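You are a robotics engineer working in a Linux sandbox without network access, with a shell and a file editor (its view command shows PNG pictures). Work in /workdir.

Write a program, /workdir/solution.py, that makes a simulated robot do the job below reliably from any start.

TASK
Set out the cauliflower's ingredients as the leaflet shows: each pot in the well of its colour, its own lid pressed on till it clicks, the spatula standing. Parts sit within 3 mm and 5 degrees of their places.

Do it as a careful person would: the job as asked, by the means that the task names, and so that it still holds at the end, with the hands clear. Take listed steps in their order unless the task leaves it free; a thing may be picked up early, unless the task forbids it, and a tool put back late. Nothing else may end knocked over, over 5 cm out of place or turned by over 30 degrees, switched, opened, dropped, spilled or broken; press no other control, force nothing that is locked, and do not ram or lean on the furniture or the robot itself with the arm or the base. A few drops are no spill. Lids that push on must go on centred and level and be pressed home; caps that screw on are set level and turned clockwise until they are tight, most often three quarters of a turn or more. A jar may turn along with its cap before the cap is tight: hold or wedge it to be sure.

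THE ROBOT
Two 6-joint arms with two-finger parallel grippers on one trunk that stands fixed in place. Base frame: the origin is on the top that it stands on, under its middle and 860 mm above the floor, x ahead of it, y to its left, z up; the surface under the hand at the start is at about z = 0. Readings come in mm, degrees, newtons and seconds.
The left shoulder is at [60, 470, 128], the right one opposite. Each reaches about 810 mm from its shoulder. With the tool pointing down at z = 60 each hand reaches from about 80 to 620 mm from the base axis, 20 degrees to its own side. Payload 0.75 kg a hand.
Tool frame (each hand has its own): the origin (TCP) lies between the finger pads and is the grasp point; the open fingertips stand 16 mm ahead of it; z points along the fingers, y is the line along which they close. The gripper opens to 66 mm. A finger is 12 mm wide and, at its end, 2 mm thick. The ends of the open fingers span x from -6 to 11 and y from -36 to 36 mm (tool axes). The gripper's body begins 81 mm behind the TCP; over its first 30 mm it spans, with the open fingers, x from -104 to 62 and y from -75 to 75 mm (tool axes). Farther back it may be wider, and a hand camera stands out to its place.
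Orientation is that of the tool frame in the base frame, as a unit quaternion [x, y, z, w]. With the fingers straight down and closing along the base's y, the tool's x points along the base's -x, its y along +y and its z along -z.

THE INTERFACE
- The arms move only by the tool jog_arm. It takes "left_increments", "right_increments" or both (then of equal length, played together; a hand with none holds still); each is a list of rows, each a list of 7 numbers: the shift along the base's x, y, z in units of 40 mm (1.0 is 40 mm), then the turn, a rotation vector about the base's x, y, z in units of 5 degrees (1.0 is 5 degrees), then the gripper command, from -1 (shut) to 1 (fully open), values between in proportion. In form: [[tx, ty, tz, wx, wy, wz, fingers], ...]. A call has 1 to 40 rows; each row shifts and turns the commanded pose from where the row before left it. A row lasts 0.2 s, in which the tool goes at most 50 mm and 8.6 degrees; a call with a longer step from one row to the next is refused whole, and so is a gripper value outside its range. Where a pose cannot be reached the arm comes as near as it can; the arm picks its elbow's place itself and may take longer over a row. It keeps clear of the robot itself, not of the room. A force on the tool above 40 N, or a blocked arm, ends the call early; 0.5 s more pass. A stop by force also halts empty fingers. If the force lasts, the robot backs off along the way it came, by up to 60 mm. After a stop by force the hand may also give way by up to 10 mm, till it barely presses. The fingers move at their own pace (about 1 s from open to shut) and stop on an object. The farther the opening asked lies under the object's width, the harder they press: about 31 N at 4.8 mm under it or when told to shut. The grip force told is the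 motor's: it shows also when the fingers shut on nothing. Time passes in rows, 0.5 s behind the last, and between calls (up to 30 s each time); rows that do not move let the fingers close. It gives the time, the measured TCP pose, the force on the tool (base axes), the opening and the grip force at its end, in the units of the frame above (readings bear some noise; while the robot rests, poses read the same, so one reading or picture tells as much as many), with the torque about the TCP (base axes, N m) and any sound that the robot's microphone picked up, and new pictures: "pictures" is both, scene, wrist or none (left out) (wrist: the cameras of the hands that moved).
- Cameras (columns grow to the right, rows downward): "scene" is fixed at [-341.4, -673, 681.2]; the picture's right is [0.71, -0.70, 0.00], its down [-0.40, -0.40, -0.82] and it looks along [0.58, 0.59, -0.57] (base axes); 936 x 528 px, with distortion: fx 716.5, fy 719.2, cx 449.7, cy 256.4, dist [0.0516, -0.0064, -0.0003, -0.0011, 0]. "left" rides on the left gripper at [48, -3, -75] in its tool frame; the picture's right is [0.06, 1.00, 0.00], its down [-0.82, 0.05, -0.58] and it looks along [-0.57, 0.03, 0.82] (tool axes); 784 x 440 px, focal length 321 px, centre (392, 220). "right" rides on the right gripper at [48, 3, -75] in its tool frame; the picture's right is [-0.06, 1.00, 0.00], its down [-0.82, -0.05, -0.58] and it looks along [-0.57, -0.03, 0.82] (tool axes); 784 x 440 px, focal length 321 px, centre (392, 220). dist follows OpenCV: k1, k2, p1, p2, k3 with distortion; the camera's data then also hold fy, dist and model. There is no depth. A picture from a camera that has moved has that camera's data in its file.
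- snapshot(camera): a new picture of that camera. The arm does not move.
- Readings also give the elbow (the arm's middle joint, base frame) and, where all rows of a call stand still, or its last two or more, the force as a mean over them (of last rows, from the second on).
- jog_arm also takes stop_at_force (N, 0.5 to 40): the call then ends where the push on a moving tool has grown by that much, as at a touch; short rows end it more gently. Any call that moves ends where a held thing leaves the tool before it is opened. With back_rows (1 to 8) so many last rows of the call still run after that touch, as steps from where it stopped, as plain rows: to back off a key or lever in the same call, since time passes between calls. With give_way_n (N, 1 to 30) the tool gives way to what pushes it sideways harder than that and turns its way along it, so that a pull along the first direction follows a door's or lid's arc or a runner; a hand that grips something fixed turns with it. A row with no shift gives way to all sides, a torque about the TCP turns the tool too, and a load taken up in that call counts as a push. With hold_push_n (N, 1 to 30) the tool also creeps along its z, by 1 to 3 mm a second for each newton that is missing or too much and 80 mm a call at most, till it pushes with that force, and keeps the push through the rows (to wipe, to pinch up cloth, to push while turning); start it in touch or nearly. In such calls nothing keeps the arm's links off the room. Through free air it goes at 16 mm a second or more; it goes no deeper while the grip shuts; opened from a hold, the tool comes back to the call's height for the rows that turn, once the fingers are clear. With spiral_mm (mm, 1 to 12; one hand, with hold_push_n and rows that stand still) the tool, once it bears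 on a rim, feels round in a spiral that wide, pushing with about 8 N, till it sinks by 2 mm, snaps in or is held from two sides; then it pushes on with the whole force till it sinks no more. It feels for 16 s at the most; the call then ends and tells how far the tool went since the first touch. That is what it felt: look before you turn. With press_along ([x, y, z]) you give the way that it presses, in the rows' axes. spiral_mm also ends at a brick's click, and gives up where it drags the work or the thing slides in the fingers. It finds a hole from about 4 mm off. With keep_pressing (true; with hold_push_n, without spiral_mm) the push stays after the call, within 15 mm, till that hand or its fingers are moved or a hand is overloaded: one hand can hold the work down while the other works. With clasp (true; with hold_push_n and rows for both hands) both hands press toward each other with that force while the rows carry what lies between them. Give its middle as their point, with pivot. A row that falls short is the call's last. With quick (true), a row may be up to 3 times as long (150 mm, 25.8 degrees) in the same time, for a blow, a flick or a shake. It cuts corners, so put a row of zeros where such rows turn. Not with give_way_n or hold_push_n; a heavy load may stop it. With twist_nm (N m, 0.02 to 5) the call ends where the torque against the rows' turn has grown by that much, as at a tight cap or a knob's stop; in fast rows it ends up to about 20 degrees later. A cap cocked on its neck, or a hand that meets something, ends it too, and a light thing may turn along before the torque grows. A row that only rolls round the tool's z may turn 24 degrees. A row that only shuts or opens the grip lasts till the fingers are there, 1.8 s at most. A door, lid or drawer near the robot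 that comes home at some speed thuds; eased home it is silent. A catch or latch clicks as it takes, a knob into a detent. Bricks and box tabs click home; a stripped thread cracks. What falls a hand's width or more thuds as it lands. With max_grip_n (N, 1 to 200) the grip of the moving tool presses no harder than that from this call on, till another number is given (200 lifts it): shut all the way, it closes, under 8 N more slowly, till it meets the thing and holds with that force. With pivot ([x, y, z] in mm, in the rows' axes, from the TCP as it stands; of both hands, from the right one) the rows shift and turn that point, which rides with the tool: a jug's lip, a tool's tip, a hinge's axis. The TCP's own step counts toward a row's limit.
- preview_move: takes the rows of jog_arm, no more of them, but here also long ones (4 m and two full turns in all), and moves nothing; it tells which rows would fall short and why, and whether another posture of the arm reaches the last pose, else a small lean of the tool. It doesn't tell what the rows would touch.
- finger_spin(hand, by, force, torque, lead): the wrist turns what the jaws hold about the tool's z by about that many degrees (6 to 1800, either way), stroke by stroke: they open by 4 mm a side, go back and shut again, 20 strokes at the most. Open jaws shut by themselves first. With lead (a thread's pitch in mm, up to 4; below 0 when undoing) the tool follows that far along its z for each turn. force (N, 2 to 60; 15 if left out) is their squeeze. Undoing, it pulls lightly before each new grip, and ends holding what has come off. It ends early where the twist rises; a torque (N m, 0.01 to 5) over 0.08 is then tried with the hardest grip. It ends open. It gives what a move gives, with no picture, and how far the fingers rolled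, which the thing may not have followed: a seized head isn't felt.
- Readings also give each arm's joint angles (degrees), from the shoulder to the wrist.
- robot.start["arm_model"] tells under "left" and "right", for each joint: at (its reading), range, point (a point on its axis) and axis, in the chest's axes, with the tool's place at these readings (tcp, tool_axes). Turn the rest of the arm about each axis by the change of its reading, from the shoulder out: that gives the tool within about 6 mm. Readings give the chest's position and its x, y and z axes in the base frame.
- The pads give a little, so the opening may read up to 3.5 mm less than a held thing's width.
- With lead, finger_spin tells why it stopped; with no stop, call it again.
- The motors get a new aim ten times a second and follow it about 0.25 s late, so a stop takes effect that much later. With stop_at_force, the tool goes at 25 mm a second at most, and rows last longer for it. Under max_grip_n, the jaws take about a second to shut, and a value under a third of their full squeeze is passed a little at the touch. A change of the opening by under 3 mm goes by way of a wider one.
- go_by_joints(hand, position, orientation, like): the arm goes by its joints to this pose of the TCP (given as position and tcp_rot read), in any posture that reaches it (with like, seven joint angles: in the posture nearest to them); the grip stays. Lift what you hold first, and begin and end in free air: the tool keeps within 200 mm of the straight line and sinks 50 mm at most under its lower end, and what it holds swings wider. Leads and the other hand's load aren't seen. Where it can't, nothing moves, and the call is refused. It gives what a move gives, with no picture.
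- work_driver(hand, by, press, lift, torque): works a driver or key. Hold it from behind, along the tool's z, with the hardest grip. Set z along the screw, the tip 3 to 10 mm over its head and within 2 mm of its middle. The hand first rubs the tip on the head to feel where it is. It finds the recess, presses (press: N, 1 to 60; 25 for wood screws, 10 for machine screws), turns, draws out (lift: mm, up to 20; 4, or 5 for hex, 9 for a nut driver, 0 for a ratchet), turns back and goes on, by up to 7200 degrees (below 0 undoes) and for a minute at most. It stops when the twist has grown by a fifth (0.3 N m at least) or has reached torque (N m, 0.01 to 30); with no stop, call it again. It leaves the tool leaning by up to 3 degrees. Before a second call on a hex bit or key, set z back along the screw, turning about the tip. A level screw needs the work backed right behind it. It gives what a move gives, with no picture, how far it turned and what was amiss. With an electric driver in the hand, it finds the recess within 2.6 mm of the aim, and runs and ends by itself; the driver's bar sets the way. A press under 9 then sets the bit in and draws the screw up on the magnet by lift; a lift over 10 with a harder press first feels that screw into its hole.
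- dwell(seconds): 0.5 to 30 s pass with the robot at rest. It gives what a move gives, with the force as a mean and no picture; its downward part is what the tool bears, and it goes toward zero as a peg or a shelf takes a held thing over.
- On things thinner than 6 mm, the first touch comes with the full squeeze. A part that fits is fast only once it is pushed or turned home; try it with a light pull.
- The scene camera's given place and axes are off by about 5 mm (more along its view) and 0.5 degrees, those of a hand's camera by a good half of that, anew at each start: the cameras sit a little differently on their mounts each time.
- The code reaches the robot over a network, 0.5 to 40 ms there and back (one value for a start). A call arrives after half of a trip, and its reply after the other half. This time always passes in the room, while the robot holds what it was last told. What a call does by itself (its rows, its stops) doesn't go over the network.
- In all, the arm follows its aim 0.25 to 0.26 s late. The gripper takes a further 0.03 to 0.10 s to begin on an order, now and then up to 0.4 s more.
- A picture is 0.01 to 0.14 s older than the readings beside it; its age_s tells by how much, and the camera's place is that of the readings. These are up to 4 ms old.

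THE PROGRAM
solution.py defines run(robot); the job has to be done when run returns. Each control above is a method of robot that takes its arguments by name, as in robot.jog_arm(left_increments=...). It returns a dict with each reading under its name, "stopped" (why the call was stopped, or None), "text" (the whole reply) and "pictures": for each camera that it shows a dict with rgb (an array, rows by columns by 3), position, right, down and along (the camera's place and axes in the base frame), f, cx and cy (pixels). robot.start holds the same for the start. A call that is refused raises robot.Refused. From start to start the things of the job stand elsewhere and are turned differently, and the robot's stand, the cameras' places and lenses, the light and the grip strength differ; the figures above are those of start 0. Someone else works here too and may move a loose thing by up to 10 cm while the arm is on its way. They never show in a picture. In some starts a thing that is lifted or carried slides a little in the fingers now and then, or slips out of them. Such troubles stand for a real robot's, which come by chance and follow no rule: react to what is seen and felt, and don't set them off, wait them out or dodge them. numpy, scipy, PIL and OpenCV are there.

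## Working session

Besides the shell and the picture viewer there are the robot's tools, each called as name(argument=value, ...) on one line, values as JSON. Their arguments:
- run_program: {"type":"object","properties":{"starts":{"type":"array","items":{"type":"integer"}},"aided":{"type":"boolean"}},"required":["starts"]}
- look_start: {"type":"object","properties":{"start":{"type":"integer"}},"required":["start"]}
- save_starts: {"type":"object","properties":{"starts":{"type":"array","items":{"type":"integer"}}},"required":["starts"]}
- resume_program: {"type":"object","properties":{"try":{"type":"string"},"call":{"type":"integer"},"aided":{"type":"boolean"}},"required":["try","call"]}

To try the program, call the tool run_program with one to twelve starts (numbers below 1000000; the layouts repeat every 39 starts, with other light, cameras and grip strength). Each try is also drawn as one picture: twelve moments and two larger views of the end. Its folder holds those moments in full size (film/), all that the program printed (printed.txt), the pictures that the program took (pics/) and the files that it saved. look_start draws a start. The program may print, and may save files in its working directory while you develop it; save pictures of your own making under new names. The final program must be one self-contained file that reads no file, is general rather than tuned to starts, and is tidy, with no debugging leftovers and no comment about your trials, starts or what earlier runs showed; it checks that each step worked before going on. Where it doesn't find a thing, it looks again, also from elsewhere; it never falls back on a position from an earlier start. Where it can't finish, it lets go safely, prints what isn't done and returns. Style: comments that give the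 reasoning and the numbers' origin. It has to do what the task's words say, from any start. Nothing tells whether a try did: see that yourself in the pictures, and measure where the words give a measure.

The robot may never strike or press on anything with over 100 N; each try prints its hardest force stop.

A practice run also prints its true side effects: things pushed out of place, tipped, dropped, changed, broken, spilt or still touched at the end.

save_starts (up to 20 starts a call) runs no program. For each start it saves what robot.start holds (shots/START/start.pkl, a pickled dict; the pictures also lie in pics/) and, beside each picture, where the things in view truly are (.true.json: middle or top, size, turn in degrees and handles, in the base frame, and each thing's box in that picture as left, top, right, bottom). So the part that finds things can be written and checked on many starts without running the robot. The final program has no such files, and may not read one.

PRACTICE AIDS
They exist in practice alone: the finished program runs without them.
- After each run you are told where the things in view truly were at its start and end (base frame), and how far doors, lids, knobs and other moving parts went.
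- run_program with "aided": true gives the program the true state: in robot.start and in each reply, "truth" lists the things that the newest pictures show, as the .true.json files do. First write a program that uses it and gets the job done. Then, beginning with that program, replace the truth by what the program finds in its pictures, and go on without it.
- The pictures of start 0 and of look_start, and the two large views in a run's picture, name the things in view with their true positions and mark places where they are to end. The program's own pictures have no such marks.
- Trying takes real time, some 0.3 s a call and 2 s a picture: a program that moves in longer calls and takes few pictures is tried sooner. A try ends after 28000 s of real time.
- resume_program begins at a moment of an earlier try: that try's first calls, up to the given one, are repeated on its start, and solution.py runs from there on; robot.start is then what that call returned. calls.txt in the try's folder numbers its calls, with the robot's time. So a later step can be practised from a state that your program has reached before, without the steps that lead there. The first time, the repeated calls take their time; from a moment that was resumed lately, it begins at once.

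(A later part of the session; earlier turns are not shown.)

View /workdir/pics/a.png

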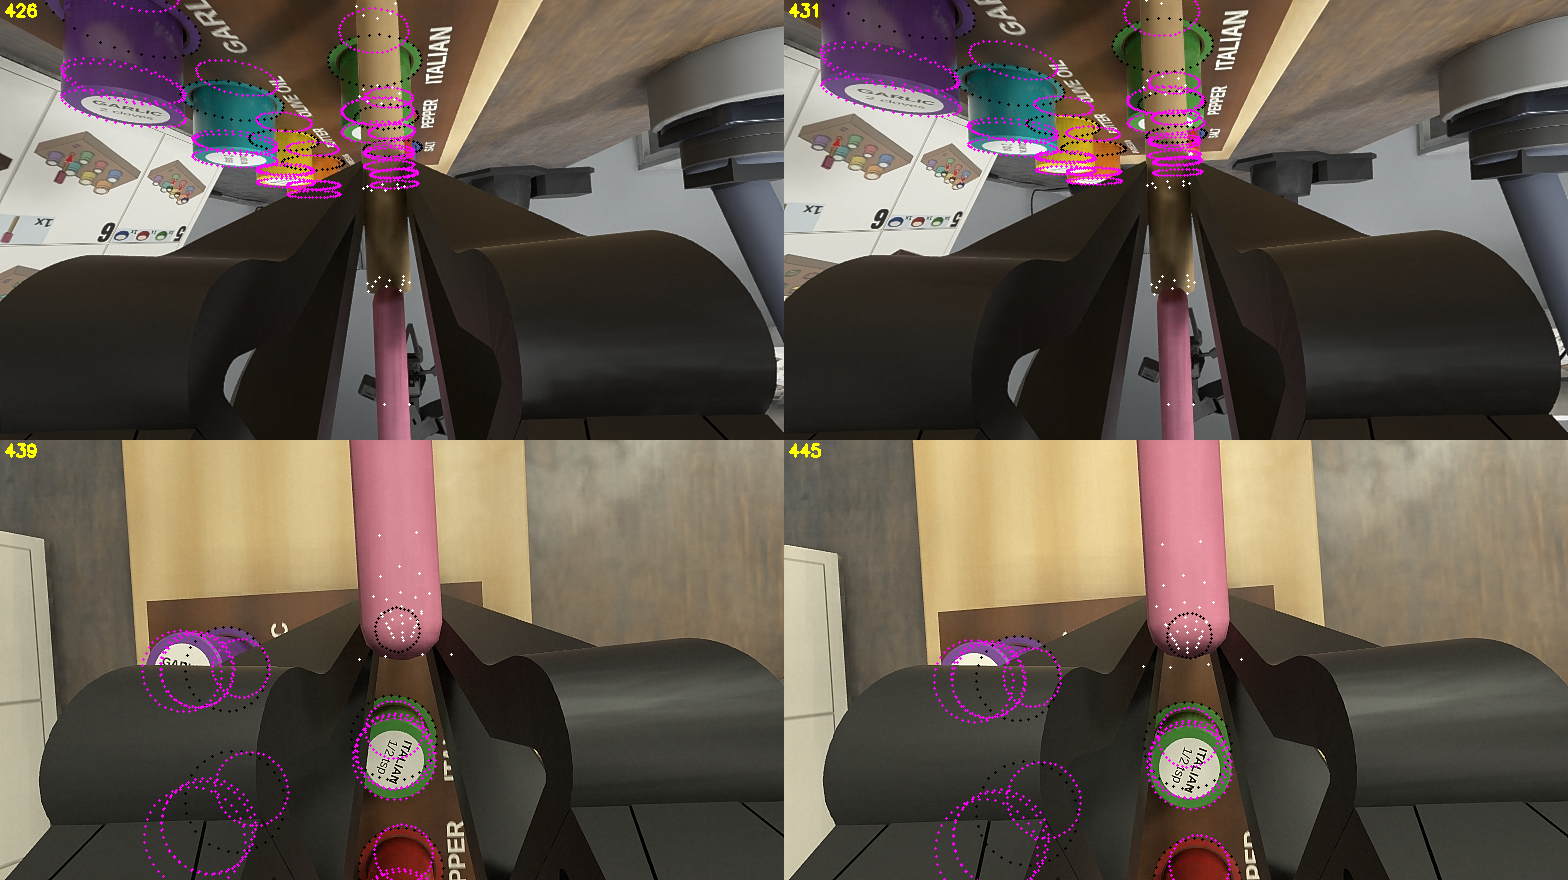

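```bash
cd /workdir && grep -l spiral runs/*/calls.txt 2>/dev/null | head -3; for s in 0 12 14; do echo "== $s"; grep -v route runs/023_start$s/notes.txt | awk '/DROPPED/{p=1} p' | awk '/DROPPED|TROUBLE/{if($0!~/test drop/)print; next} /locate/{l=$0} / plan /{if(l ~ /lid/ && l !~ / 1\. *\] /){print l; print}} />>.*reach/{print}' | cut -c1-165 | head -46; done
```

```text
== 0
[76 148s] DROPPED teal pot 13 [-108.4 266.35 159.2 ]
[150 322s] >> ['every row is in reach']
[151 322s] >> ['every row is in reach']
[152 322s] >> ['every row is in reach']
[153 322s] >> ['every row is in reach']
[154 322s] >> ['every row is in reach']
[193 404s] DROPPED purple lid 10 [ 126.77 -136.86 145.02]
[234 490s] DROPPED yellow lid 9 [-138.34 -164.31 146.47]
[241 506s] locate yellow lid 0.69 3 [-227.64 -227.34 8.42] [ 0.01 0.09 -1. ] 0.97
[243 517s] plan yellow lid right 135.00 [-224.58 -217.03 15.25] [-0.19 -0.61 -0.77] [-215.67 -230.86 32.95] [-0.27 0.71 -0.65] False
[250 541s] TROUBLE the yellow lid has slid too far in the fingers
[263 570s] >> ['every row is in reach']
[264 570s] >> ['every row is in reach']
[265 570s] >> ['every row is in reach']
[266 570s] >> ['every row is in reach']
[267 570s] >> ['every row is in reach']
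[275 570s] >> ['every row is in reach']
[276 570s] >> ['every row is in reach']
[280 570s] >> ['every row is in reach']
[281 570s] >> ['every row is in reach']
[282 570s] >> ['every row is in reach']
[318 653s] DROPPED green lid 10 [-102.26 -81.36 147.26]
[325 670s] locate green lid 0.70 2 [-178.55 -2.39 7.85] [ 0. 0. -1.] 0.96
[326 675s] plan green lid left 164.00 [-173.33 -6.77 18.4 ] [-0.21 0.18 -0.96] [-183.71 -77.61 18.55] [-0.25 0.11 -0.96] False
[340 720s] locate green lid 0.71 2 [-190.43 -72.93 7.8 ] [ 0. 0. -1.] 0.95
[341 725s] plan green lid right 135.00 [-196.08 -82.73 13.66] [ 0.35 0.61 -0.71] [-185.85 -70.85 28.6 ] [-0.5 -0.5 -0.71] False
[343 736s] TROUBLE the green lid is no longer where it was
[350 761s] locate green lid 0.58 3 [-190.45 -72.8 7.79] [ 0. 0. -1.] 0.95
[351 767s] plan green lid right 135.00 [-196.1 -82.6 13.65] [ 0.35 0.61 -0.71] [-185.85 -70.85 28.6 ] [-0.5 -0.5 -0.71] False
[353 778s] TROUBLE the green lid is no longer where it was
[360 803s] locate green lid 0.59 3 [-190.49 -72.66 7.88] [ 0. 0. -1.] 0.95
[361 808s] plan green lid right 135.00 [-196.15 -82.46 13.74] [ 0.35 0.61 -0.71] [-185.85 -70.85 28.6 ] [-0.5 -0.5 -0.71] False
[377 856s] locate green lid 0.66 2 [-196.82 -69.19 17.36] [-0.67 -0.74 0. ] 0.90
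[378 862s] plan green lid right -34.00 [-202.78 -78.18 26.27] [ 0.48 0.68 -0.55] [-171.54 -83.36 18.66] [-0.21 0.52 -0.83] False
[404 928s] >> ['every row is in reach']
[405 928s] >> ['every row is in reach']
[422 928s] >> ['every row is in reach']
[429 928s] >> ['every row is in reach']
[430 928s] >> ['every row is in reach']
[466 1009s] DROPPED pink spatula 7 [ 82.21 -352.66 247.95]
[473 1030s] TROUBLE no way to take the pink spatula from where it is
[479 1043s] TROUBLE no way to take the pink spatula from where it is
[496 1093s] TROUBLE no way to take the pink spatula from where it is
[502 1107s] TROUBLE no way to take the pink spatula from where it is
[519 1158s] TROUBLE no way to take the pink spatula from where it is
== 12
[121 303s] DROPPED green pot 10 [ 93.51 -30.46 161.55]
[127 317s] TROUBLE no way to take the green pot from where it is
[133 330s] TROUBLE no way to take the green pot from where it is
[178 422s] DROPPED purple lid 13 [ 77.64 -148.99 138.97]
[194 487s] TROUBLE no way to take the purple lid from where it is
[201 512s] TROUBLE no way to take the purple lid from where it is
[206 523s] locate teal lid 0.93 2 [ 148.28 -382.78 16.75] [ 0.36 -0. 0.93] 0.56
[206 523s] plan teal lid right 0.00 [ 156.78 -382.82 29.01] [-0.36 0. -0.93] [ 50.47 -41.53 88.5 ] [-0. -0. -1.] True
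[230 573s] DROPPED yellow lid 7 [ 55.53 -191.7 140.15]
[237 590s] TROUBLE no way to take the yellow lid from where it is
[242 606s] TROUBLE no way to take the yellow lid from where it is
[247 614s] >> ['every row is in reach']
[248 614s] >> ['every row is in reach']
[249 614s] >> ['every row is in reach']
[262 614s] >> ['every row is in reach']
[263 614s] >> ['every row is in reach']
[272 632s] DROPPED orange lid 13 [ -8.65 -290.66 141.66]
[279 648s] locate orange lid 0.60 3 [ 68.25 -230.92 21.23] [ 0. 0. -1.] 0.97
[281 657s] plan orange lid right -135.00 [ 61.88 -230.92 32.04] [ 0.71 0. -0.71] [ 74.37 -230.92 45.04] [-0.69 0.31 -0.65] False
[297 703s] locate orange lid 0.77 2 [ 64.42 -224.13 39.64] [-0.71 0.7 -0. ] 0.62
[299 710s] plan orange lid right -52.00 [ 59.05 -218.87 50.46] [ 0.44 -0.43 -0.79] [ 60. -214.14 27.51] [-0.73 0.3 -0.62] False
[345 815s] >> ['every row is in reach']
[346 815s] >> ['every row is in reach']
[354 815s] >> ['every row is in reach']
[358 815s] >> ['every row is in reach']
[360 815s] >> ['every row is in reach']
[382 864s] DROPPED pink spatula 7 [ 79.65 -348.57 248.53]
[461 1063s] TROUBLE no way to take the green pot from where it is
[467 1076s] TROUBLE no way to take the green pot from where it is
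[538 1250s] TROUBLE no way to take the green pot from where it is
== 14
[121 287s] DROPPED green pot 9 [-155.88 206.38 165.44]
[188 468s] locate purple lid 0.75 4 [ 140.41 -324.11 13.47] [ 0.68 -0.02 0.73] 0.62
[188 468s] plan purple lid right 8.00 [ 152. -324.53 22.98] [-0.58 0.02 -0.82] [ 49.37 -114.63 88.88] [ 0.1 0.1 -0.99] True
[202 499s] >> ['every row is in reach']
[203 499s] >> ['every row is in reach']
[204 499s] >> ['every row is in reach']
[217 499s] >> ['every row is in reach']
[219 499s] >> ['every row is in reach']
[220 499s] >> ['every row is in reach']
[245 549s] DROPPED yellow lid 11 [ -29.8 -122.52 144.22]
[252 564s] locate yellow lid 0.64 3 [-101.14 -178.39 19.63] [ 0. 0. -1.] 0.87
[253 569s] plan yellow lid right 135.00 [-112.45 -178.39 25.49] [ 0.71 0. -0.71] [ -85. -230.86 45.81] [ 0. 0.71 -0.71] False
[268 610s] locate yellow lid 0.84 2 [ -84.96 -222.67 33.88] [-0.02 1. 0. ] 0.95
[269 614s] plan yellow lid right 52.00 [ -86.4 -209.67 40.3 ] [ 0.15 -0.61 -0.78] [ -27.49 -216.02 33.03] [ 0.3 0.73 -0.62] False
[307 701s] >> ['every row is in reach']
[308 701s] >> ['every row is in reach']
[320 701s] >> ['every row is in reach']
[322 701s] >> ['every row is in reach']
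[327 701s] >> ['every row is in reach']
[329 701s] >> ['every row is in reach']
[330 701s] >> ['every row is in reach']
[334 714s] >> ["right hand out of reach, approached as far as the arm can: row 3 (row 3: the arm would meet the robot's body; short by 5.0 mm and "]
[334 714s] TROUBLE the right arm fell short: out of reach
[342 734s] >> ['every row is in reach']
[343 734s] >> ['every row is in reach']
[355 734s] >> ['every row is in reach']
[361 734s] >> ['every row is in reach']
[362 734s] >> ['every row is in reach']
[363 734s] >> ['every row is in reach']
[373 757s] DROPPED orange lid 9 [-158.54 -267.48 142.49]
[397 852s] locate orange lid 0.57 2 [-258.51 -167.22 7.3 ] [ 0. 0. -1.] 0.71
[399 863s] plan orange lid right 135.00 [-256.55 -156.08 13.16] [-0.12 -0.7 -0.71] [-215.67 -170.86 37.95] [-0.27 0.71 -0.65] False
[401 873s] TROUBLE the orange lid is no longer where it was
[429 985s] locate orange lid 0.57 2 [-258.32 -166.8 7.4 ] [ 0. -0. -1.] 0.89
[431 993s] plan orange lid right 135.00 [-251.05 -158.14 13.26] [-0.45 -0.54 -0.71] [-215.67 -170.86 37.95] [-0.27 0.71 -0.65] False
[433 1002s] TROUBLE the orange lid is no longer where it was
[459 1106s] locate orange lid 0.60 2 [-258.79 -166.9 6.71] [ 0.06 0.05 -1. ] 0.95
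[461 1114s] plan orange lid right 180.00 [-256.79 -165.2 18.93] [ 0.06 0.05 -1. ] [-220. -161.5 20. ] [ 0. -0. -1.] False
[475 1157s] locate orange lid 0.57 2 [-220.39 -165.19 7.61] [ 0. 0. -1.] 0.96
[477 1165s] plan orange lid right 135.00 [-218.43 -154.05 13.47] [-0.12 -0.7 -0.71] [-224.33 -170.86 37.95] [ 0.27 0.71 -0.65] False
[479 1175s] TROUBLE the orange lid is no longer where it was
[503 1274s] locate orange lid 0.59 2 [-220.64 -165.19 7.59] [ 0. 0. -1.] 0.90
[505 1285s] plan orange lid right 135.00 [-229.31 -157.92 13.46] [ 0.54 -0.45 -0.71] [-215.67 -170.86 37.95] [-0.27 0.71 -0.65] False
[528 1346s] DROPPED green lid 10 [ 149.76 -328. 141.28]
[592 1578s] TROUBLE the green lid cannot be made out
[655 1809s] TROUBLE the green lid cannot be made out
```

```bash
cd /workdir && cat build.sh && wc -l src/*.py dev/*.py
```

```text
#!/bin/bash
# build.sh: development build; build.sh final: strips the lines marked #dbg
cd /workdir
if [ "$1" = final ]; then cat src/*.py | grep -v '#dbg$' > solution.py; else cat src/*.py dev/dbg.py > solution.py; fi
python3 -m py_compile solution.py && wc -l solution.py
   146 src/10_base.py
   290 src/20_vision.py
   361 src/30_arm.py
   455 src/40_parts.py
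   313 src/50_plan.py
   593 src/60_job.py
     9 src/90_run.py
    13 dev/a1.py
    16 dev/a2.py
    19 dev/a3.py
    77 dev/a4.py
    25 dev/a5.py
    41 dev/a6.py
    30 dev/a7.py
    53 dev/a8.py
    33 dev/base0.py
    37 dev/bench.py
    15 dev/bv.py
    50 dev/cs.py
    20 dev/cs2.py
    17 dev/d1.py
    11 dev/d2.py
    35 dev/dbg.py
    18 dev/det.py
    28 dev/drop.py
    25 dev/e1.py
    31 dev/e2.py
    20 dev/e3.py
    24 dev/e4.py
    28 dev/e5.py
    22 dev/e6.py
    25 dev/e7.py
     4 dev/ed.py
    25 dev/flip.py
    20 dev/flip2.py
    22 dev/hb.py
    11 dev/jumps.py
    26 dev/kin.py
    29 dev/mc.py
     6 dev/mv.py
     9 dev/mv2.py
    14 dev/mv3.py
     9 dev/mv4.py
    54 dev/pl.py
    26 dev/pm.py
    56 dev/rt.py
    15 dev/sc.py
    32 dev/sc2.py
    20 dev/snaps.py
    17 dev/stats.py
    27 dev/t1.py
    10 dev/t10.py
    29 dev/t11.py
    39 dev/t2.py
    25 dev/t3.py
    14 dev/t4.py
    13 dev/t5.py
    16 dev/t6.py
    14 dev/t7.py
    14 dev/t8.py
    16 dev/t9.py
    10 dev/util.py
    44 dev/vw.py
  3546 total
```

```bash
cd /workdir && cat src/10_base.py src/60_job.py src/90_run.py
```

```text
"""Sets out the ingredient block: seven pots into their wells, their lids on, the spatula in.

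The arms are soft and read their pose some degrees wrong, while a pot has 0.8 mm of room in its
well. So each hand first calibrates itself on the block's coloured rings, and every pick and
placement is then measured with the hand's camera and corrected before anything is touched.

Units are mm and radians. Positions are in the station frame unless noted: its origin lies on the
table under the block's middle, x points to the leaflet and y along the rows, to the orange well.
"""
import re
from itertools import product

import cv2
import numpy as np
from scipy.spatial.transform import Rotation

cv2.setNumThreads(1)

DEG = np.pi / 180
EX, EY, EZ = np.eye(3)

# The kit, measured in calibrated hand-camera pictures.
BOARD = (130.0, 410.0, 12.0)        # half sizes in x and y, height of the top
BLOCK = (90.0, 155.0, 48.0)
WELLS = {                           # x, y, radius of what goes in
    "purple": (48, -116, 17), "teal": (48, -44, 22), "yellow": (48, 32, 22),
    "orange": (48, 112, 27), "green": (-40, -75, 17), "red": (-40, -4, 17),
    "blue": (-40, 75, 22), "pink": (-45, -132, 6)}
COLOURS = [c for c in WELLS if c != "pink"]     # the leaflet's order: back row, then front row
RING = (1.8, 5.6)                   # a well's painted ring, beyond the radius of what goes in
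WELL_FLOOR, WELL_PLAY = 32.0, 0.8
POT_HEIGHT, POT_WALL, POT_CHAMFER = 40.0, 2.4, 2.2
LID_HEIGHT, LID_DISC = 16.0, 10.0   # a disc with a plug beneath it
PLUG_INSET = 5.0                    # how much less the radius is at the plug's end
LID_OVERHANG, LID_LABEL = 0.5, 0.722    # the label's radius is a share of the lid's
SPATULA_LENGTH, HANDLE_RADIUS = 125.0, 6.0
BLADE, BLADE_ROUNDING = np.array([26.0, 8.0, 41.0]), 3.2
HOLDER = (85.0, -370.0, 14.0, 34.0)     # the spatula's stand on the board: x, y, radius, top


class Trouble(Exception):
    """A step did not work; the caller looks again and tries anew."""


def unit(v):
    return v / (np.linalg.norm(v, axis=-1, keepdims=True) + 1e-12)


def length(v):
    return float(np.linalg.norm(v))


def cross(a, b):
    """np.cross without its overhead, which would dominate the many small fits."""
    return a[..., [1, 2, 0]] * b[..., [2, 0, 1]] - a[..., [2, 0, 1]] * b[..., [1, 2, 0]]


def angle(a, b):
    return float(np.arccos(np.clip(unit(a) @ unit(b), -1, 1)))


def wrap(a):
    return (a + np.pi) % (2 * np.pi) - np.pi


def ramp(x, low, high):
    return np.clip((x - low) / (high - low), 0, 1)


def outside(*gaps):
    """Distance from a body, given the distances beyond each pair of its faces."""
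    gaps = np.array(gaps)
    return np.linalg.norm(np.maximum(gaps, 0), axis=0) + np.minimum(gaps.max(0), 0)


def rotation(v):
    return cv2.Rodrigues(np.asarray(v, float))[0]


def rotvec(R):
    return cv2.Rodrigues(np.ascontiguousarray(R))[0].ravel()


def turn_onto(a, b):
    """The least rotation that takes direction a to direction b."""
    return rotation(unit(cross(a, b)) * angle(a, b))


def spokes(axis, count):
    """Evenly spread unit vectors square to the axis."""
    first = unit(cross(axis, EX if abs(axis[0]) < 0.8 else EY))
    a = np.arange(count)[:, None] * 2 * np.pi / count
    return np.cos(a) * first + np.sin(a) * cross(axis, first)


class Pose:
    """A rigid frame; @ chains frames or maps points out of the frame."""

    def __init__(self, p=(0, 0, 0), R=np.eye(3)):
        self.p, self.R = np.asarray(p, float), R

    def __matmul__(self, other):
        if isinstance(other, Pose):
            return Pose(self.p + self.R @ other.p, self.R @ other.R)
        return np.asarray(other, float) @ self.R.T + self.p

    def __add__(self, shift):
        return Pose(self.p + shift, self.R)

    @property
    def axis(self):
        return self.R[:, 2]

    def inverse(self):
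        return Pose(-self.R.T @ self.p, self.R.T)

    def nudged(self, step):
        """Shifted by step[:3] and turned about its own origin by step[3:]."""
        return Pose(self.p + step[:3], rotation(step[3:]) @ self.R)

    def step_to(self, other):
        return np.r_[other.p - self.p, rotvec(other.R @ self.R.T)]


def level(pose):
    """The nearest pose that only shifts along the table and turns about the vertical."""
    return Pose(pose.p * [1, 1, 0], rotation(np.arctan2(pose.R[1, 0], pose.R[0, 0]) * EZ))


class Block:
    """The block with its wells. It lies loose on the board, so its pose is kept up to date."""

    def __init__(self, pose=Pose()):
        self.pose = pose

    def well(self, colour, z=BLOCK[2]):
        return self.pose @ [*WELLS[colour][:2], z]

    def ring(self, colour, beyond=RING[1], count=48):
        return self.well(colour) + (WELLS[colour][2] + beyond) * spokes(EZ, count)

    def ground(self, points):
        """Heights of the surface under points: block, board or table."""
        on_block = np.all(abs(self.pose.inverse() @ points)[..., :2] < BLOCK[:2], -1)
        on_board = np.all(abs(points[..., :2]) < BOARD[:2], -1)
        return np.maximum(on_block * BLOCK[2], on_board * BOARD[2])
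# --------------------------------------------------------------------------------------- job


def hand_pose(position, heading, pitch=0.0):
    """A tool pose that faces along a heading; a positive pitch points the fingers ahead."""
    return Pose(position, about_z(heading) @ about_y(-pitch) @ DOWN)


class Station:
    """The robot's knowledge of the table, and the moves and looks that keep it up to date."""

    def __init__(self, robot):
        self.calibration, self.block, self.sounds = Calibration(), Block(), []
        self.arms = [Arm(robot, side, self.calibration, self.sounds) for side in ("left", "right")]
        self.pots = {colour: Round(self.block, "pot", colour) for colour in COLOURS}
        self.lids = {colour: Round(self.block, "lid", colour) for colour in COLOURS}
        self.parts = [*self.pots.values(), *self.lids.values(), Spatula(self.block)]    # in the leaflet's order
        self.parts[-1].last_seen = upright([*HOLDER[:2], BOARD[2] + SPATULA_LENGTH])    # to keep clear of
        self.grip = None        # the hold on the part that is being carried
        self.working = None     # the arm that is out over the table

    # ---- getting about

    def room(self, without=None):
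        without = without or (self.grip and self.grip.part)
        return Room(self.calibration, self.block, [p for p in self.parts if p is not without])

    def park(self):
        if self.working:
            self.travel(self.working, self.working.parking, picture=False)
        self.working = None

    def travel(self, arm, end, picture=True):
        """Takes an arm to a pose by the roomiest way, if need be by way of its parking place."""
        if self.working is not arm:
            self.park()
        self.working, arm.local = arm, np.zeros(6)
        points = self.grip.loaded() if self.grip else hand_points(max(arm.width, arm.opening))
        room, stride = self.room(), 22 if self.grip else 34
        cost, path = room.route(arm, arm.pose, end, points, stride)
        if cost > 2:
            (a, out), (b, back) = (room.route(arm, *way, points, stride)
                                   for way in ((arm.pose, arm.parking), (arm.parking, end)))
            if a + b + 1 < cost:
                cost, path = a + b, out + back
        note("  route", cost, path and len(path))  #dbg
        if path is None:
            raise Trouble("no clear way for the arm")
        arm.follow(path, rest=2 * picture, picture=picture)

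    def look(self, arm):
        """The hand camera's view, its pose made exact on whatever rings it shows."""
        view, carried = arm.view(), self.grip and self.grip.part
        hidden = [p.pose @ p.shape for p in self.parts if p.pose and p is not carried]
        if carried:
            hidden.append(arm.pose_at(arm.q) @ self.grip.held @ carried.shape)
        for again in (False, True):
            pose, information, count, due = fit_rings(view, self.block, 1.5 * MODEL_SCATTER, hidden, (6, 3, 2))
            agrees = count > 0.6 * due and length(pose.p - view.pose.p) < 4
            if agrees or again or due < 2.5 or not self.follow_block(view, hidden):
                break
        view.pose = pose
        if agrees and count > 2.5:
            self.calibration.add(arm, view.mount, view.pose, information)
        arm.local = arm.pose_at(arm.q).step_to(view.pose @ view.mount.inverse())
        keep_view(self, arm, view, (count, due))  #dbg
        return view

    def follow_block(self, view, hidden):
        """Finds the block anew after it has been shifted on the board; whether that worked."""
        starts = [self.block.pose]
        seen = find_block(view)
        if seen:
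            starts.append(level(view.pose @ seen.inverse()))
        for start in starts:
            trial = Block(start)
            pose, _, count, due = fit_rings(view, trial, [10, 10, 0.5, 0.002, 0.002, 0.05], hidden, (20, 12, 6, 3, 2))
            if count > max(2, 0.7 * due):
                shift = level(view.pose @ pose.inverse() @ start) @ self.block.pose.inverse()
                note("BLOCK MOVED", shift.p, rotvec(shift.R) / DEG)  #dbg
                self.block.pose = shift @ self.block.pose
                for part in self.parts:
                    if part.placed:
                        part.pose = shift @ part.pose
                return True
        return False

    # ---- calibration

    def sight_block(self, arm):
        """Takes a picture with an arm that is not calibrated yet, and learns from the rings."""
        calibration, view = self.calibration, arm.view()
        seen = find_block(view)
        if seen is None and not any(s[0] is arm for s in calibration.sightings):
            return None
        if not calibration.sightings:
            turn = level(seen @ view.pose.inverse()).R
            calibration.base = Pose((seen.p - turn @ view.pose.p) * [1, 1, 0], turn)
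        view.pose = seen or view.pose
        view.pose, information, count, due = fit_rings(view, self.block, [6] * 3 + [2 * DEG] * 3,
                                                       reaches=(14, 8, 4, 2, 2))
        keep_view(self, arm, view, (count, due))  #dbg
        if count < 3:
            return None
        calibration.add(arm, view.mount, view.pose, information, rounds=3)
        return view

    def find_station(self, arm):
        """Looks for the block from high up, where nothing can be in the way."""
        side = np.sign(arm.linkage.shoulder[1])
        for x, y, heading, pitch in ((230, 130, 0, -8), (190, 200, -25, 0), (300, 100, 0, -8),
                                     (200, 100, -45, 0), (260, 280, 0, -10), (170, 140, 0, -12)):
            end = self.calibration.base @ hand_pose([x, side * y, 290], side * heading * DEG, pitch * DEG)
            arm.follow(arm.arc(arm.pose, end, 34), rest=2, picture=True)
            view = self.sight_block(arm)
            if view:
                return view
        raise Trouble("the block is not to be seen")

    def within_reach(self, arm, table):
        """Clear tool poses from rows of x, y, z, heading and pitch, mirrored and drawn in for the arm."""
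        side, room, points = np.sign(arm.linkage.shoulder[1]), self.room(), hand_points(FULL_OPENING)
        for x, y, z, heading, pitch in table:
            pose = hand_pose([x, side * y, z], side * heading * DEG, pitch * DEG)
            inward = 15 * unit((arm.shoulder - pose.p) * [1, 1, 0]) - 3 * EZ
            for drawn in (pose + k * inward for k in range(15)):
                if arm.ease(drawn) > 2 * DEG and room.clearance(arm, drawn, points) > 14:
                    yield drawn
                    break

    def calibrate(self, arm):
        """Finds the arm's errors, its camera's colour cast, and its fingers in the picture."""
        self.park()
        self.working = arm
        views = [self.find_station(arm)]
        for pose in self.within_reach(arm, (        # postures that differ in every joint
                (-60, 20, 215, -25, 14), (-25, 120, 190, -80, 10), (-10, 60, 170, 15, 0),
                (-110, 40, 140, -20, 28), (-70, 130, 130, -50, 0), (0, 90, 230, -10, -8),
                (-90, 90, 200, -40, 12), (-40, 150, 220, -60, 8))):
            if len(views) < 6:
                self.travel(arm, pose)
                views += filter(None, [self.sight_block(arm)])
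        casts = [c for c in (colour_cast(v, self.block) for v in views) if c is not None]
        if len(casts) < 3:
            raise Trouble("too few sights of the block to calibrate on")
        arm.balance[:] = np.exp(np.median(casts, 0))
        # In the mean of the pictures the fingers stay sharp and the background evens out.
        picture = dict(rgb=np.mean([v.rgb for v in views], 0), f=views[0].focal,
                       cx=views[0].centre[0], cy=views[0].centre[1])
        mount = views[-1].mount
        place = fit_fingers(View(picture, mount, arm.balance), arm.width)
        if place is None:
            raise Trouble("the fingers are not to be made out")
        arm.camera_shift = place - mount.p
        self.calibration.sightings = [(a, q, m + arm.camera_shift * (a is arm), *rest)
                                      for a, q, m, *rest in self.calibration.sightings]
        self.calibration.solve(3)
        note("calibrated", arm.side, len(views), arm.camera_shift, arm.balance, arm.figures[:8] / DEG)  #dbg

    # ---- finding things

    def overviews(self, arm):
        """High poses from which the arm's camera covers its side of the table."""
        return list(self.within_reach(arm, (
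            (-110, 260, 290, 0, -14), (60, 310, 300, 0, -8), (50, 150, 270, 0, 0),
            (-130, 110, 270, -20, -12), (-20, 230, 290, -90, -5), (-20, 330, 290, 30, -5),
            (90, 230, 300, -60, 0), (-150, 330, 290, 0, -22))))

    def register(self, views, colours):
        """Notes where the views show loose parts of these colours. Gives those that they show."""
        seen = []
        for colour in colours:
            for part, (merit, pose) in detect(self.parts, colour, views).items():
                note("found", part.name, merit, part.middle(pose), pose.axis)  #dbg
                if merit > 0.55 or part.pose is None:
                    part.pose = pose
                    part.sightings = [v for v in views if part.in_sight(v) > 0.7][-3:]
                    seen.append(part)
        return seen

    def rise(self, arm):
        """Takes an arm from wherever it starts straight up, and then to its parking place."""
        arm.anchor()
        high = arm.pose + EZ * max(0, 300 - arm.pose.p[2])
        arm.follow(arm.line(arm.pose, high, 34) + arm.arc(high, arm.parking, 34), rest=0)

    def survey(self, arm, views):
        """Has an arm look over its side of the table, and adds its views to the list."""
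        for pose in self.overviews(arm)[:4]:
            self.travel(arm, pose)
            views.append(self.look(arm))
< truncated lines 338-444 >
...      self.sounds.clear()
        return bool(part and part.snapped)

    # ---- taking hold

    def pick(self, grip, pose):
        """Takes hold of the part, which is known to within a few millimetres to have this pose."""
        arm, part, hand = grip.arm, grip.part, grip.hand(pose)
        room, points, back = self.room(part), hand_points(FULL_OPENING), retreat(hand)
        height = next((h for h in (45, 35, 28) if arm.ease(hand + h * back) > 0
                       and room.clearance(arm, hand + h * back, points) > 3), 22)
        arm.opening = grip.opening
        self.travel(arm, hand + height * back)
        view = self.look(arm)
        flat = pose.axis[2] > 0.9999 and part.kind != "spatula"
        pose = part.fit(part.sightings[-2:] + [view], pose, np.array([3, 3, 0.4 if flat else 3]),
                        1e-3 if flat else 0.06, 3)
        if flat:
            pose = part.fit([view], pose, np.array([2, 2, 0.1]), 1e-3, 1)
        note("hover", part.name, part.merit([view], pose), pose.p - part.pose.p, pose.axis)  #dbg
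        least = 0.2 if part.kind == "spatula" else 0.33     # from above, little of its blade shows
        if part.merit([view], pose) < least + 0.15 * ramp(length(pose.p - part.pose.p), 1.5, 4):
            part.lose()
            self.register([view], [part.colour])
            raise Trouble(f"the {part.name} is no longer where it was")
        part.pose, hand = pose, grip.hand(pose)
        aimed = hand.p
        self.settle(arm, hand + 19 * back, 1.8, way=back)
        for again in (False, True):
            arm.follow(arm.line(arm.pose, hand, 7), free=False)
            miss = arm.pose.p - aimed
            note("at grasp", about_z(-arm.bearing(hand.p)) @ miss, arm.pose.step_to(hand)[3:] / DEG)  #dbg
            if length(miss) > 5:
                raise Trouble(f"the fingers did not get down round the {part.name}")
            if length(miss) < 2 or again:
                break
            hand = hand + -0.7 * miss
            arm.follow(arm.line(arm.pose, hand + 12 * back, 7), rest=0)
        part.handled, part.sightings = True, []
        arm.set_fingers(0.0)
        note("gripped", arm.width, arm.reply[arm.side + "_gripper_force"], arm.pose.step_to(hand)[:3])  #dbg
        if not -5 < arm.width - grip.width < 2:     # the pads give by up to 3.5 mm
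            raise Trouble(f"the fingers did not close on the {part.name}")
        held = arm.pose.inverse() @ pose
        held.p[1] -= (arm.pose.inverse() @ aimed)[1]    # the fingers centre it and turn it square
        grip.held = Pose(held.p, turn_onto(held.axis, held.axis * [1, 0, 1]) @ held.R)
        self.grip = grip

    def measure_hold(self, end):
        """Looks how the part sits in the fingers, and whether it can still be set down so."""
        grip, arm, part = self.grip, self.grip.arm, self.grip.part
        if arm.width < grip.width - 6:
            raise Trouble(f"the {part.name} has slipped out")
        view = self.look(arm)
        view.pose = view.mount
        merit, held = part.fit_held(view, grip.held)
        note("hold", merit, held.p, "moved", held.p - grip.held.p, angle(held.axis, grip.held.axis) / DEG, grip.arm.width)  #dbg
        if merit > 0.35:
            grip.held = held
        hand = grip.hand(end)
        if arm.ease(hand) < -3 * DEG or self.room().clearance(arm, hand, hand_points(grip.opening)) < -3:
            raise Trouble(f"the {part.name} has slid too far in the fingers")

    # ---- putting in place

    def lower(self, grip, goal, above, push):
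        """Lowers the part to a height above its goal and pushes; gives the height reached."""
        arm, hand = grip.arm, grip.hand(goal + above * EZ)
        path = arm.line(arm.pose, hand, 4) if arm.pose.p[2] - hand.p[2] > 3 else []
        arm.follow(path + [hand], free=False, push=np.r_[np.zeros(len(path)), push])
        now = arm.pose @ grip.held
        note("  lower %g %gN" % (above, push), now @ (-grip.part.height * EZ) - goal @ (-grip.part.height * EZ), now.axis[:2] / DEG, np.array(arm.reply[arm.side + "_force"]))  #dbg
        return now.p[2] - goal.p[2]

    def lift(self, arm, height, picture=False):
        arm.relax()
        arm.follow(arm.line(arm.pose, arm.pose + height * EZ, 6), rest=2, picture=picture)

    def fit_in(self, end):
        """Lowers the held part into its well, or a lid into its pot, pushes it home and lets go."""
        grip, arm, part = self.grip, self.grip.arm, self.grip.part
        self.travel(arm, grip.hand(end + (part.entry + 16) * EZ))
        self.listen()
        pot = self.pots[part.colour] if part.height == LID_HEIGHT else None
        # If the aim that was measured fails twice, the places round it are tried.
        for offset in [np.zeros(3)] * 2 + list(1.5 * spokes(EZ, 4)):
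            self.measure_hold(end)
            goal = Pose(part.home.p + offset, end.R)
            if pot:     # it has some play in its well
                goal = goal + np.clip(pot.pose.p - pot.home.p, -WELL_PLAY, WELL_PLAY) * [1, 1, 0]
            self.settle(arm, grip.hand(goal + (part.entry + 4) * EZ), 0.9, grip.held @ (-part.height * EZ))
            # A light probe first: on the rim the part stays at its entry depth.
            height = self.lower(grip, goal, max(part.entry - 7, 0), 2)
            if height < part.entry - 2.5:
                for push in (6, 10) if pot else (3, 8):     # much more slides it in the fingers
                    if height > -4 and not (self.listen(part) if pot else height < 0.8):
                        height = self.lower(grip, goal, 0, push)
                if pot and height < -4:
                    pot.lose()
                    raise Trouble(f"the {pot.name} is not under its lid")
                if height < 4:      # a lid that is in is never lifted again: its pot may come along
                    return self.release(goal, 6)
            self.lift(arm, part.entry + 14 - height, picture=True)
        raise Trouble(f"the {part.name} does not go in")

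    def put_down(self, end):
        """Sets the held part down on a free spot."""
        grip, arm = self.grip, self.grip.arm
        self.travel(arm, grip.hand(end + 20 * EZ))
        self.measure_hold(end)
        self.settle(arm, grip.hand(end + 5 * EZ), 2.0)
        self.lower(grip, end, 0, 2)
        self.release(end, 8)

    def release(self, pose, room):
        """Takes the load off, opens each finger by some millimetres and backs away."""
        arm, part = self.grip.arm, self.grip.part
        arm.relax()
        part.pose, opening, self.grip = pose, min(self.grip.width + 2 * room, FULL_OPENING), None
        arm.set_fingers(opening)
        arm.follow(arm.line(arm.pose, arm.pose + 32 * retreat(arm.pose), 10), rest=2, picture=True)

    def press(self, lid):
        """Presses a lid that lies in its pot home with the shut fingertips, harder and harder."""
        touches = Planner(self.arms, self.room(lid), lid).picks(lid.home, Planner.FITTING, Touch)
        if not touches:
            raise Trouble(f"no way to press the {lid.name}")
        _, touch, goal = touches[0]
        touch.arm.opening = touch.opening
        self.travel(touch.arm, touch.hand(goal + 25 * EZ))
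        self.look(touch.arm)
        self.settle(touch.arm, touch.hand(goal + 8 * EZ), 1.5)
        self.listen(lid)
        for push in (6, 12, 18, 24):    # with the joints' friction that reads just short of a stop
            height = self.lower(touch, goal, 0, push)
            if self.sounds or height < -4:
                break
        else:       # a lid that is right down and stays silent under all that had snapped before
            lid.snapped |= height < 2
        self.lift(touch.arm, 30)

    # ---- checking

    def shown_in_place(self, part, views):
        """Whether the views show the part in its place, well within the task's 3 mm and 5 degrees."""
        near = part.kind != "spatula"       # the fingers may still be round it
        pose = part.fit(views, part.pose, 1.5, 0.04, 2.5, held=near)
        # One view tells the distance to a thing only half as well as its place across the line of sight.
        ray = unit(views[0].pose.p - pose.p) * (len(views) == 1)
        distance, turn = part.miss(pose + -0.5 * ray * ((pose.p - part.home.p) @ ray))
        merit = part.merit(views, pose, held=near)
        note("check", part.name, len(views), merit, distance, turn / DEG, pose.p - part.home.p, pose.axis[:2] / DEG)  #dbg
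        if merit < (0.55 if part.kind == "lid" else 0.4):
            return False
        part.pose = pose
        return distance < 2.3 and turn < 3.5 * DEG

    def verify(self, part, views=()):
        """Looks from up to three more sides until the part is seen to be in its place.

        One view can't tell how the tall spatula leans along its line of sight, so that takes two.
        """
        views, tall = list(views), part.kind == "spatula"
        for swing in (None, 70 * DEG, 0, -70 * DEG) if views else (0, 70 * DEG, -70 * DEG):
            if swing is not None:
                views.append(self.look_at(part.home @ (-part.patch[1] * EZ), swing, 215))
            if len(views) > tall and self.shown_in_place(part, views[-1 - tall:]):
                return True
        return False

    def finish(self, part, views=()):
        """Decides whether the part is in its place; a lid that lies there is first pressed home."""
        def close():
            distance, turn = part.miss(part.pose)
            return distance < 4.5 and turn < 8 * DEG

        part.placed = close() and self.verify(part, views)
        if part.kind == "lid":
            if not (self.listen(part) and part.placed) and close():
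                part.placed = False
                self.press(part)
                part.placed = self.verify(part) and self.listen(part)
            if not part.placed:
                self.join(part)
        return part.placed

    def join(self, lid):
        """From now on treats a lid that has snapped on and its pot as one."""
        pot = self.pots[lid.colour]
        if self.listen(lid) and pot in self.parts:
            lid.take_in(pot)
            self.parts.remove(pot)

    def inspect(self):
        """Looks once more at all that has been placed; what is not right counts as loose again."""
        self.listen()
        for part in self.parts:
            if part.placed and not (part.kind == "pot" and self.lids[part.colour].placed):
                part.placed = self.verify(part)

    # ---- the whole

    def carry(self, part):
        """One carry: to the part's place if the hand can do that, else a stage on the way."""
        self.locate(part)
        if part.handled and self.finish(part):
            return
        if part.height == LID_HEIGHT and part.tried and part.miss(part.pose)[0] > 60:
            pot = self.pots[part.colour]    # the last try may have upset it
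            pot.placed = self.verify(pot)
            if not pot.placed:
                return
        grip, start, end, into_well = Planner(self.arms, self.room(part), part).plan()
        note("plan", part.name, grip.arm.side, grip.pitch / DEG, grip.hand(start).p, grip.hand(start).axis, grip.hand(end).p, grip.hand(end).axis, into_well)  #dbg
        part.tried += [grip.hand(start), grip.hand(end)]
        self.pick(grip, start)
        if into_well:
            self.fit_in(end)
            self.finish(part, [self.look(grip.arm)])
        else:
            self.put_down(end)
            del part.tried[-2:]

    def let_go(self, at_once):
        """Sets down what is still held, and gets the open hand clear."""
        arm, grip = self.working, self.grip
        arm.relax()
        if grip and arm.width > grip.width / 2:
            part, pose = grip.part, arm.pose @ grip.held
            offset = pose.p - part.home.p
            seated = length(offset[:2]) < 4 and -4 < offset[2] < part.entry - 2.5
            if not (at_once or seated or abs(part.gaps(pose).min()) < 2):
                self.lift(arm, 25)
                arm.anchor()
                if part.kind == "lid":
                    self.join(part)
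                planner = Planner([arm], self.room(), part)
                for spot in planner.standing(arm.pose.p):
                    end = grip.best_turn(planner.room, spot)[1]
                    if end:
                        return self.put_down(end)
            self.release(pose, 6)
        else:
            if grip:
                grip.part.pose, self.grip = grip.part.resting((arm.pose @ grip.held).p, EZ), None
                grip.part.lose()
            arm.set_fingers(max(arm.opening, min(arm.width + 12, FULL_OPENING)))
            if arm.pose.p[2] < 150:
                arm.follow(arm.line(arm.pose, arm.pose + 40 * retreat(arm.pose), 10), free=False)
        arm.anchor()

    def attempt(self, step, *arguments):
        """Does a step; if that fails, says why and frees the hand. Gives whether it worked."""
        try:
            step(*arguments)
            return True
        except Trouble as trouble:
            print("Trouble:", trouble)
            note("TROUBLE", trouble)  #dbg
        for at_once in (False, False, True) if self.working else ():
            try:
                self.let_go(at_once)
                break
            except Trouble as trouble:
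                print("Trouble in letting go:", trouble)
                note("TROUBLE2", trouble)  #dbg
        return False

    def insist(self, step, *arguments):
        return any(self.attempt(step, *arguments) for _ in range(3))

    def prepare(self):
        """Calibrates both arms and finds the parts. Gives whether the work can begin."""
        if not all(self.insist(self.rise, arm) for arm in self.arms):
            return False
        views = []
        for arm in self.arms:
            if not self.insist(self.calibrate, arm):
                return False
            self.attempt(self.survey, arm, views)
        self.register(views, WELLS)
        return True

    def next_part(self, patience):
        """The first part in the leaflet's order that is still loose and worth another attempt."""
        return next((p for p in self.parts if not p.placed and p.attempts < patience
                     and (p.kind != "lid" or self.pots[p.colour].placed)), None)

    def assemble(self):
        """Places all parts. One that gives much trouble waits till the others are out of its way."""
        for patience in (7, 12, 15, 15):
            while part := self.next_part(patience):
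                part.attempts += 1
                self.attempt(self.carry, part)
            if self.attempt(self.inspect) and not self.next_part(15):
                break


def run(robot):
    job = Job(robot)
    if job.prepare():
        job.assemble()
    job.insist(job.park)
    undone = [part.name for part in job.parts if not part.placed]
    print("Not done: " + ", ".join(undone) if undone else "All parts are in their places.")
```

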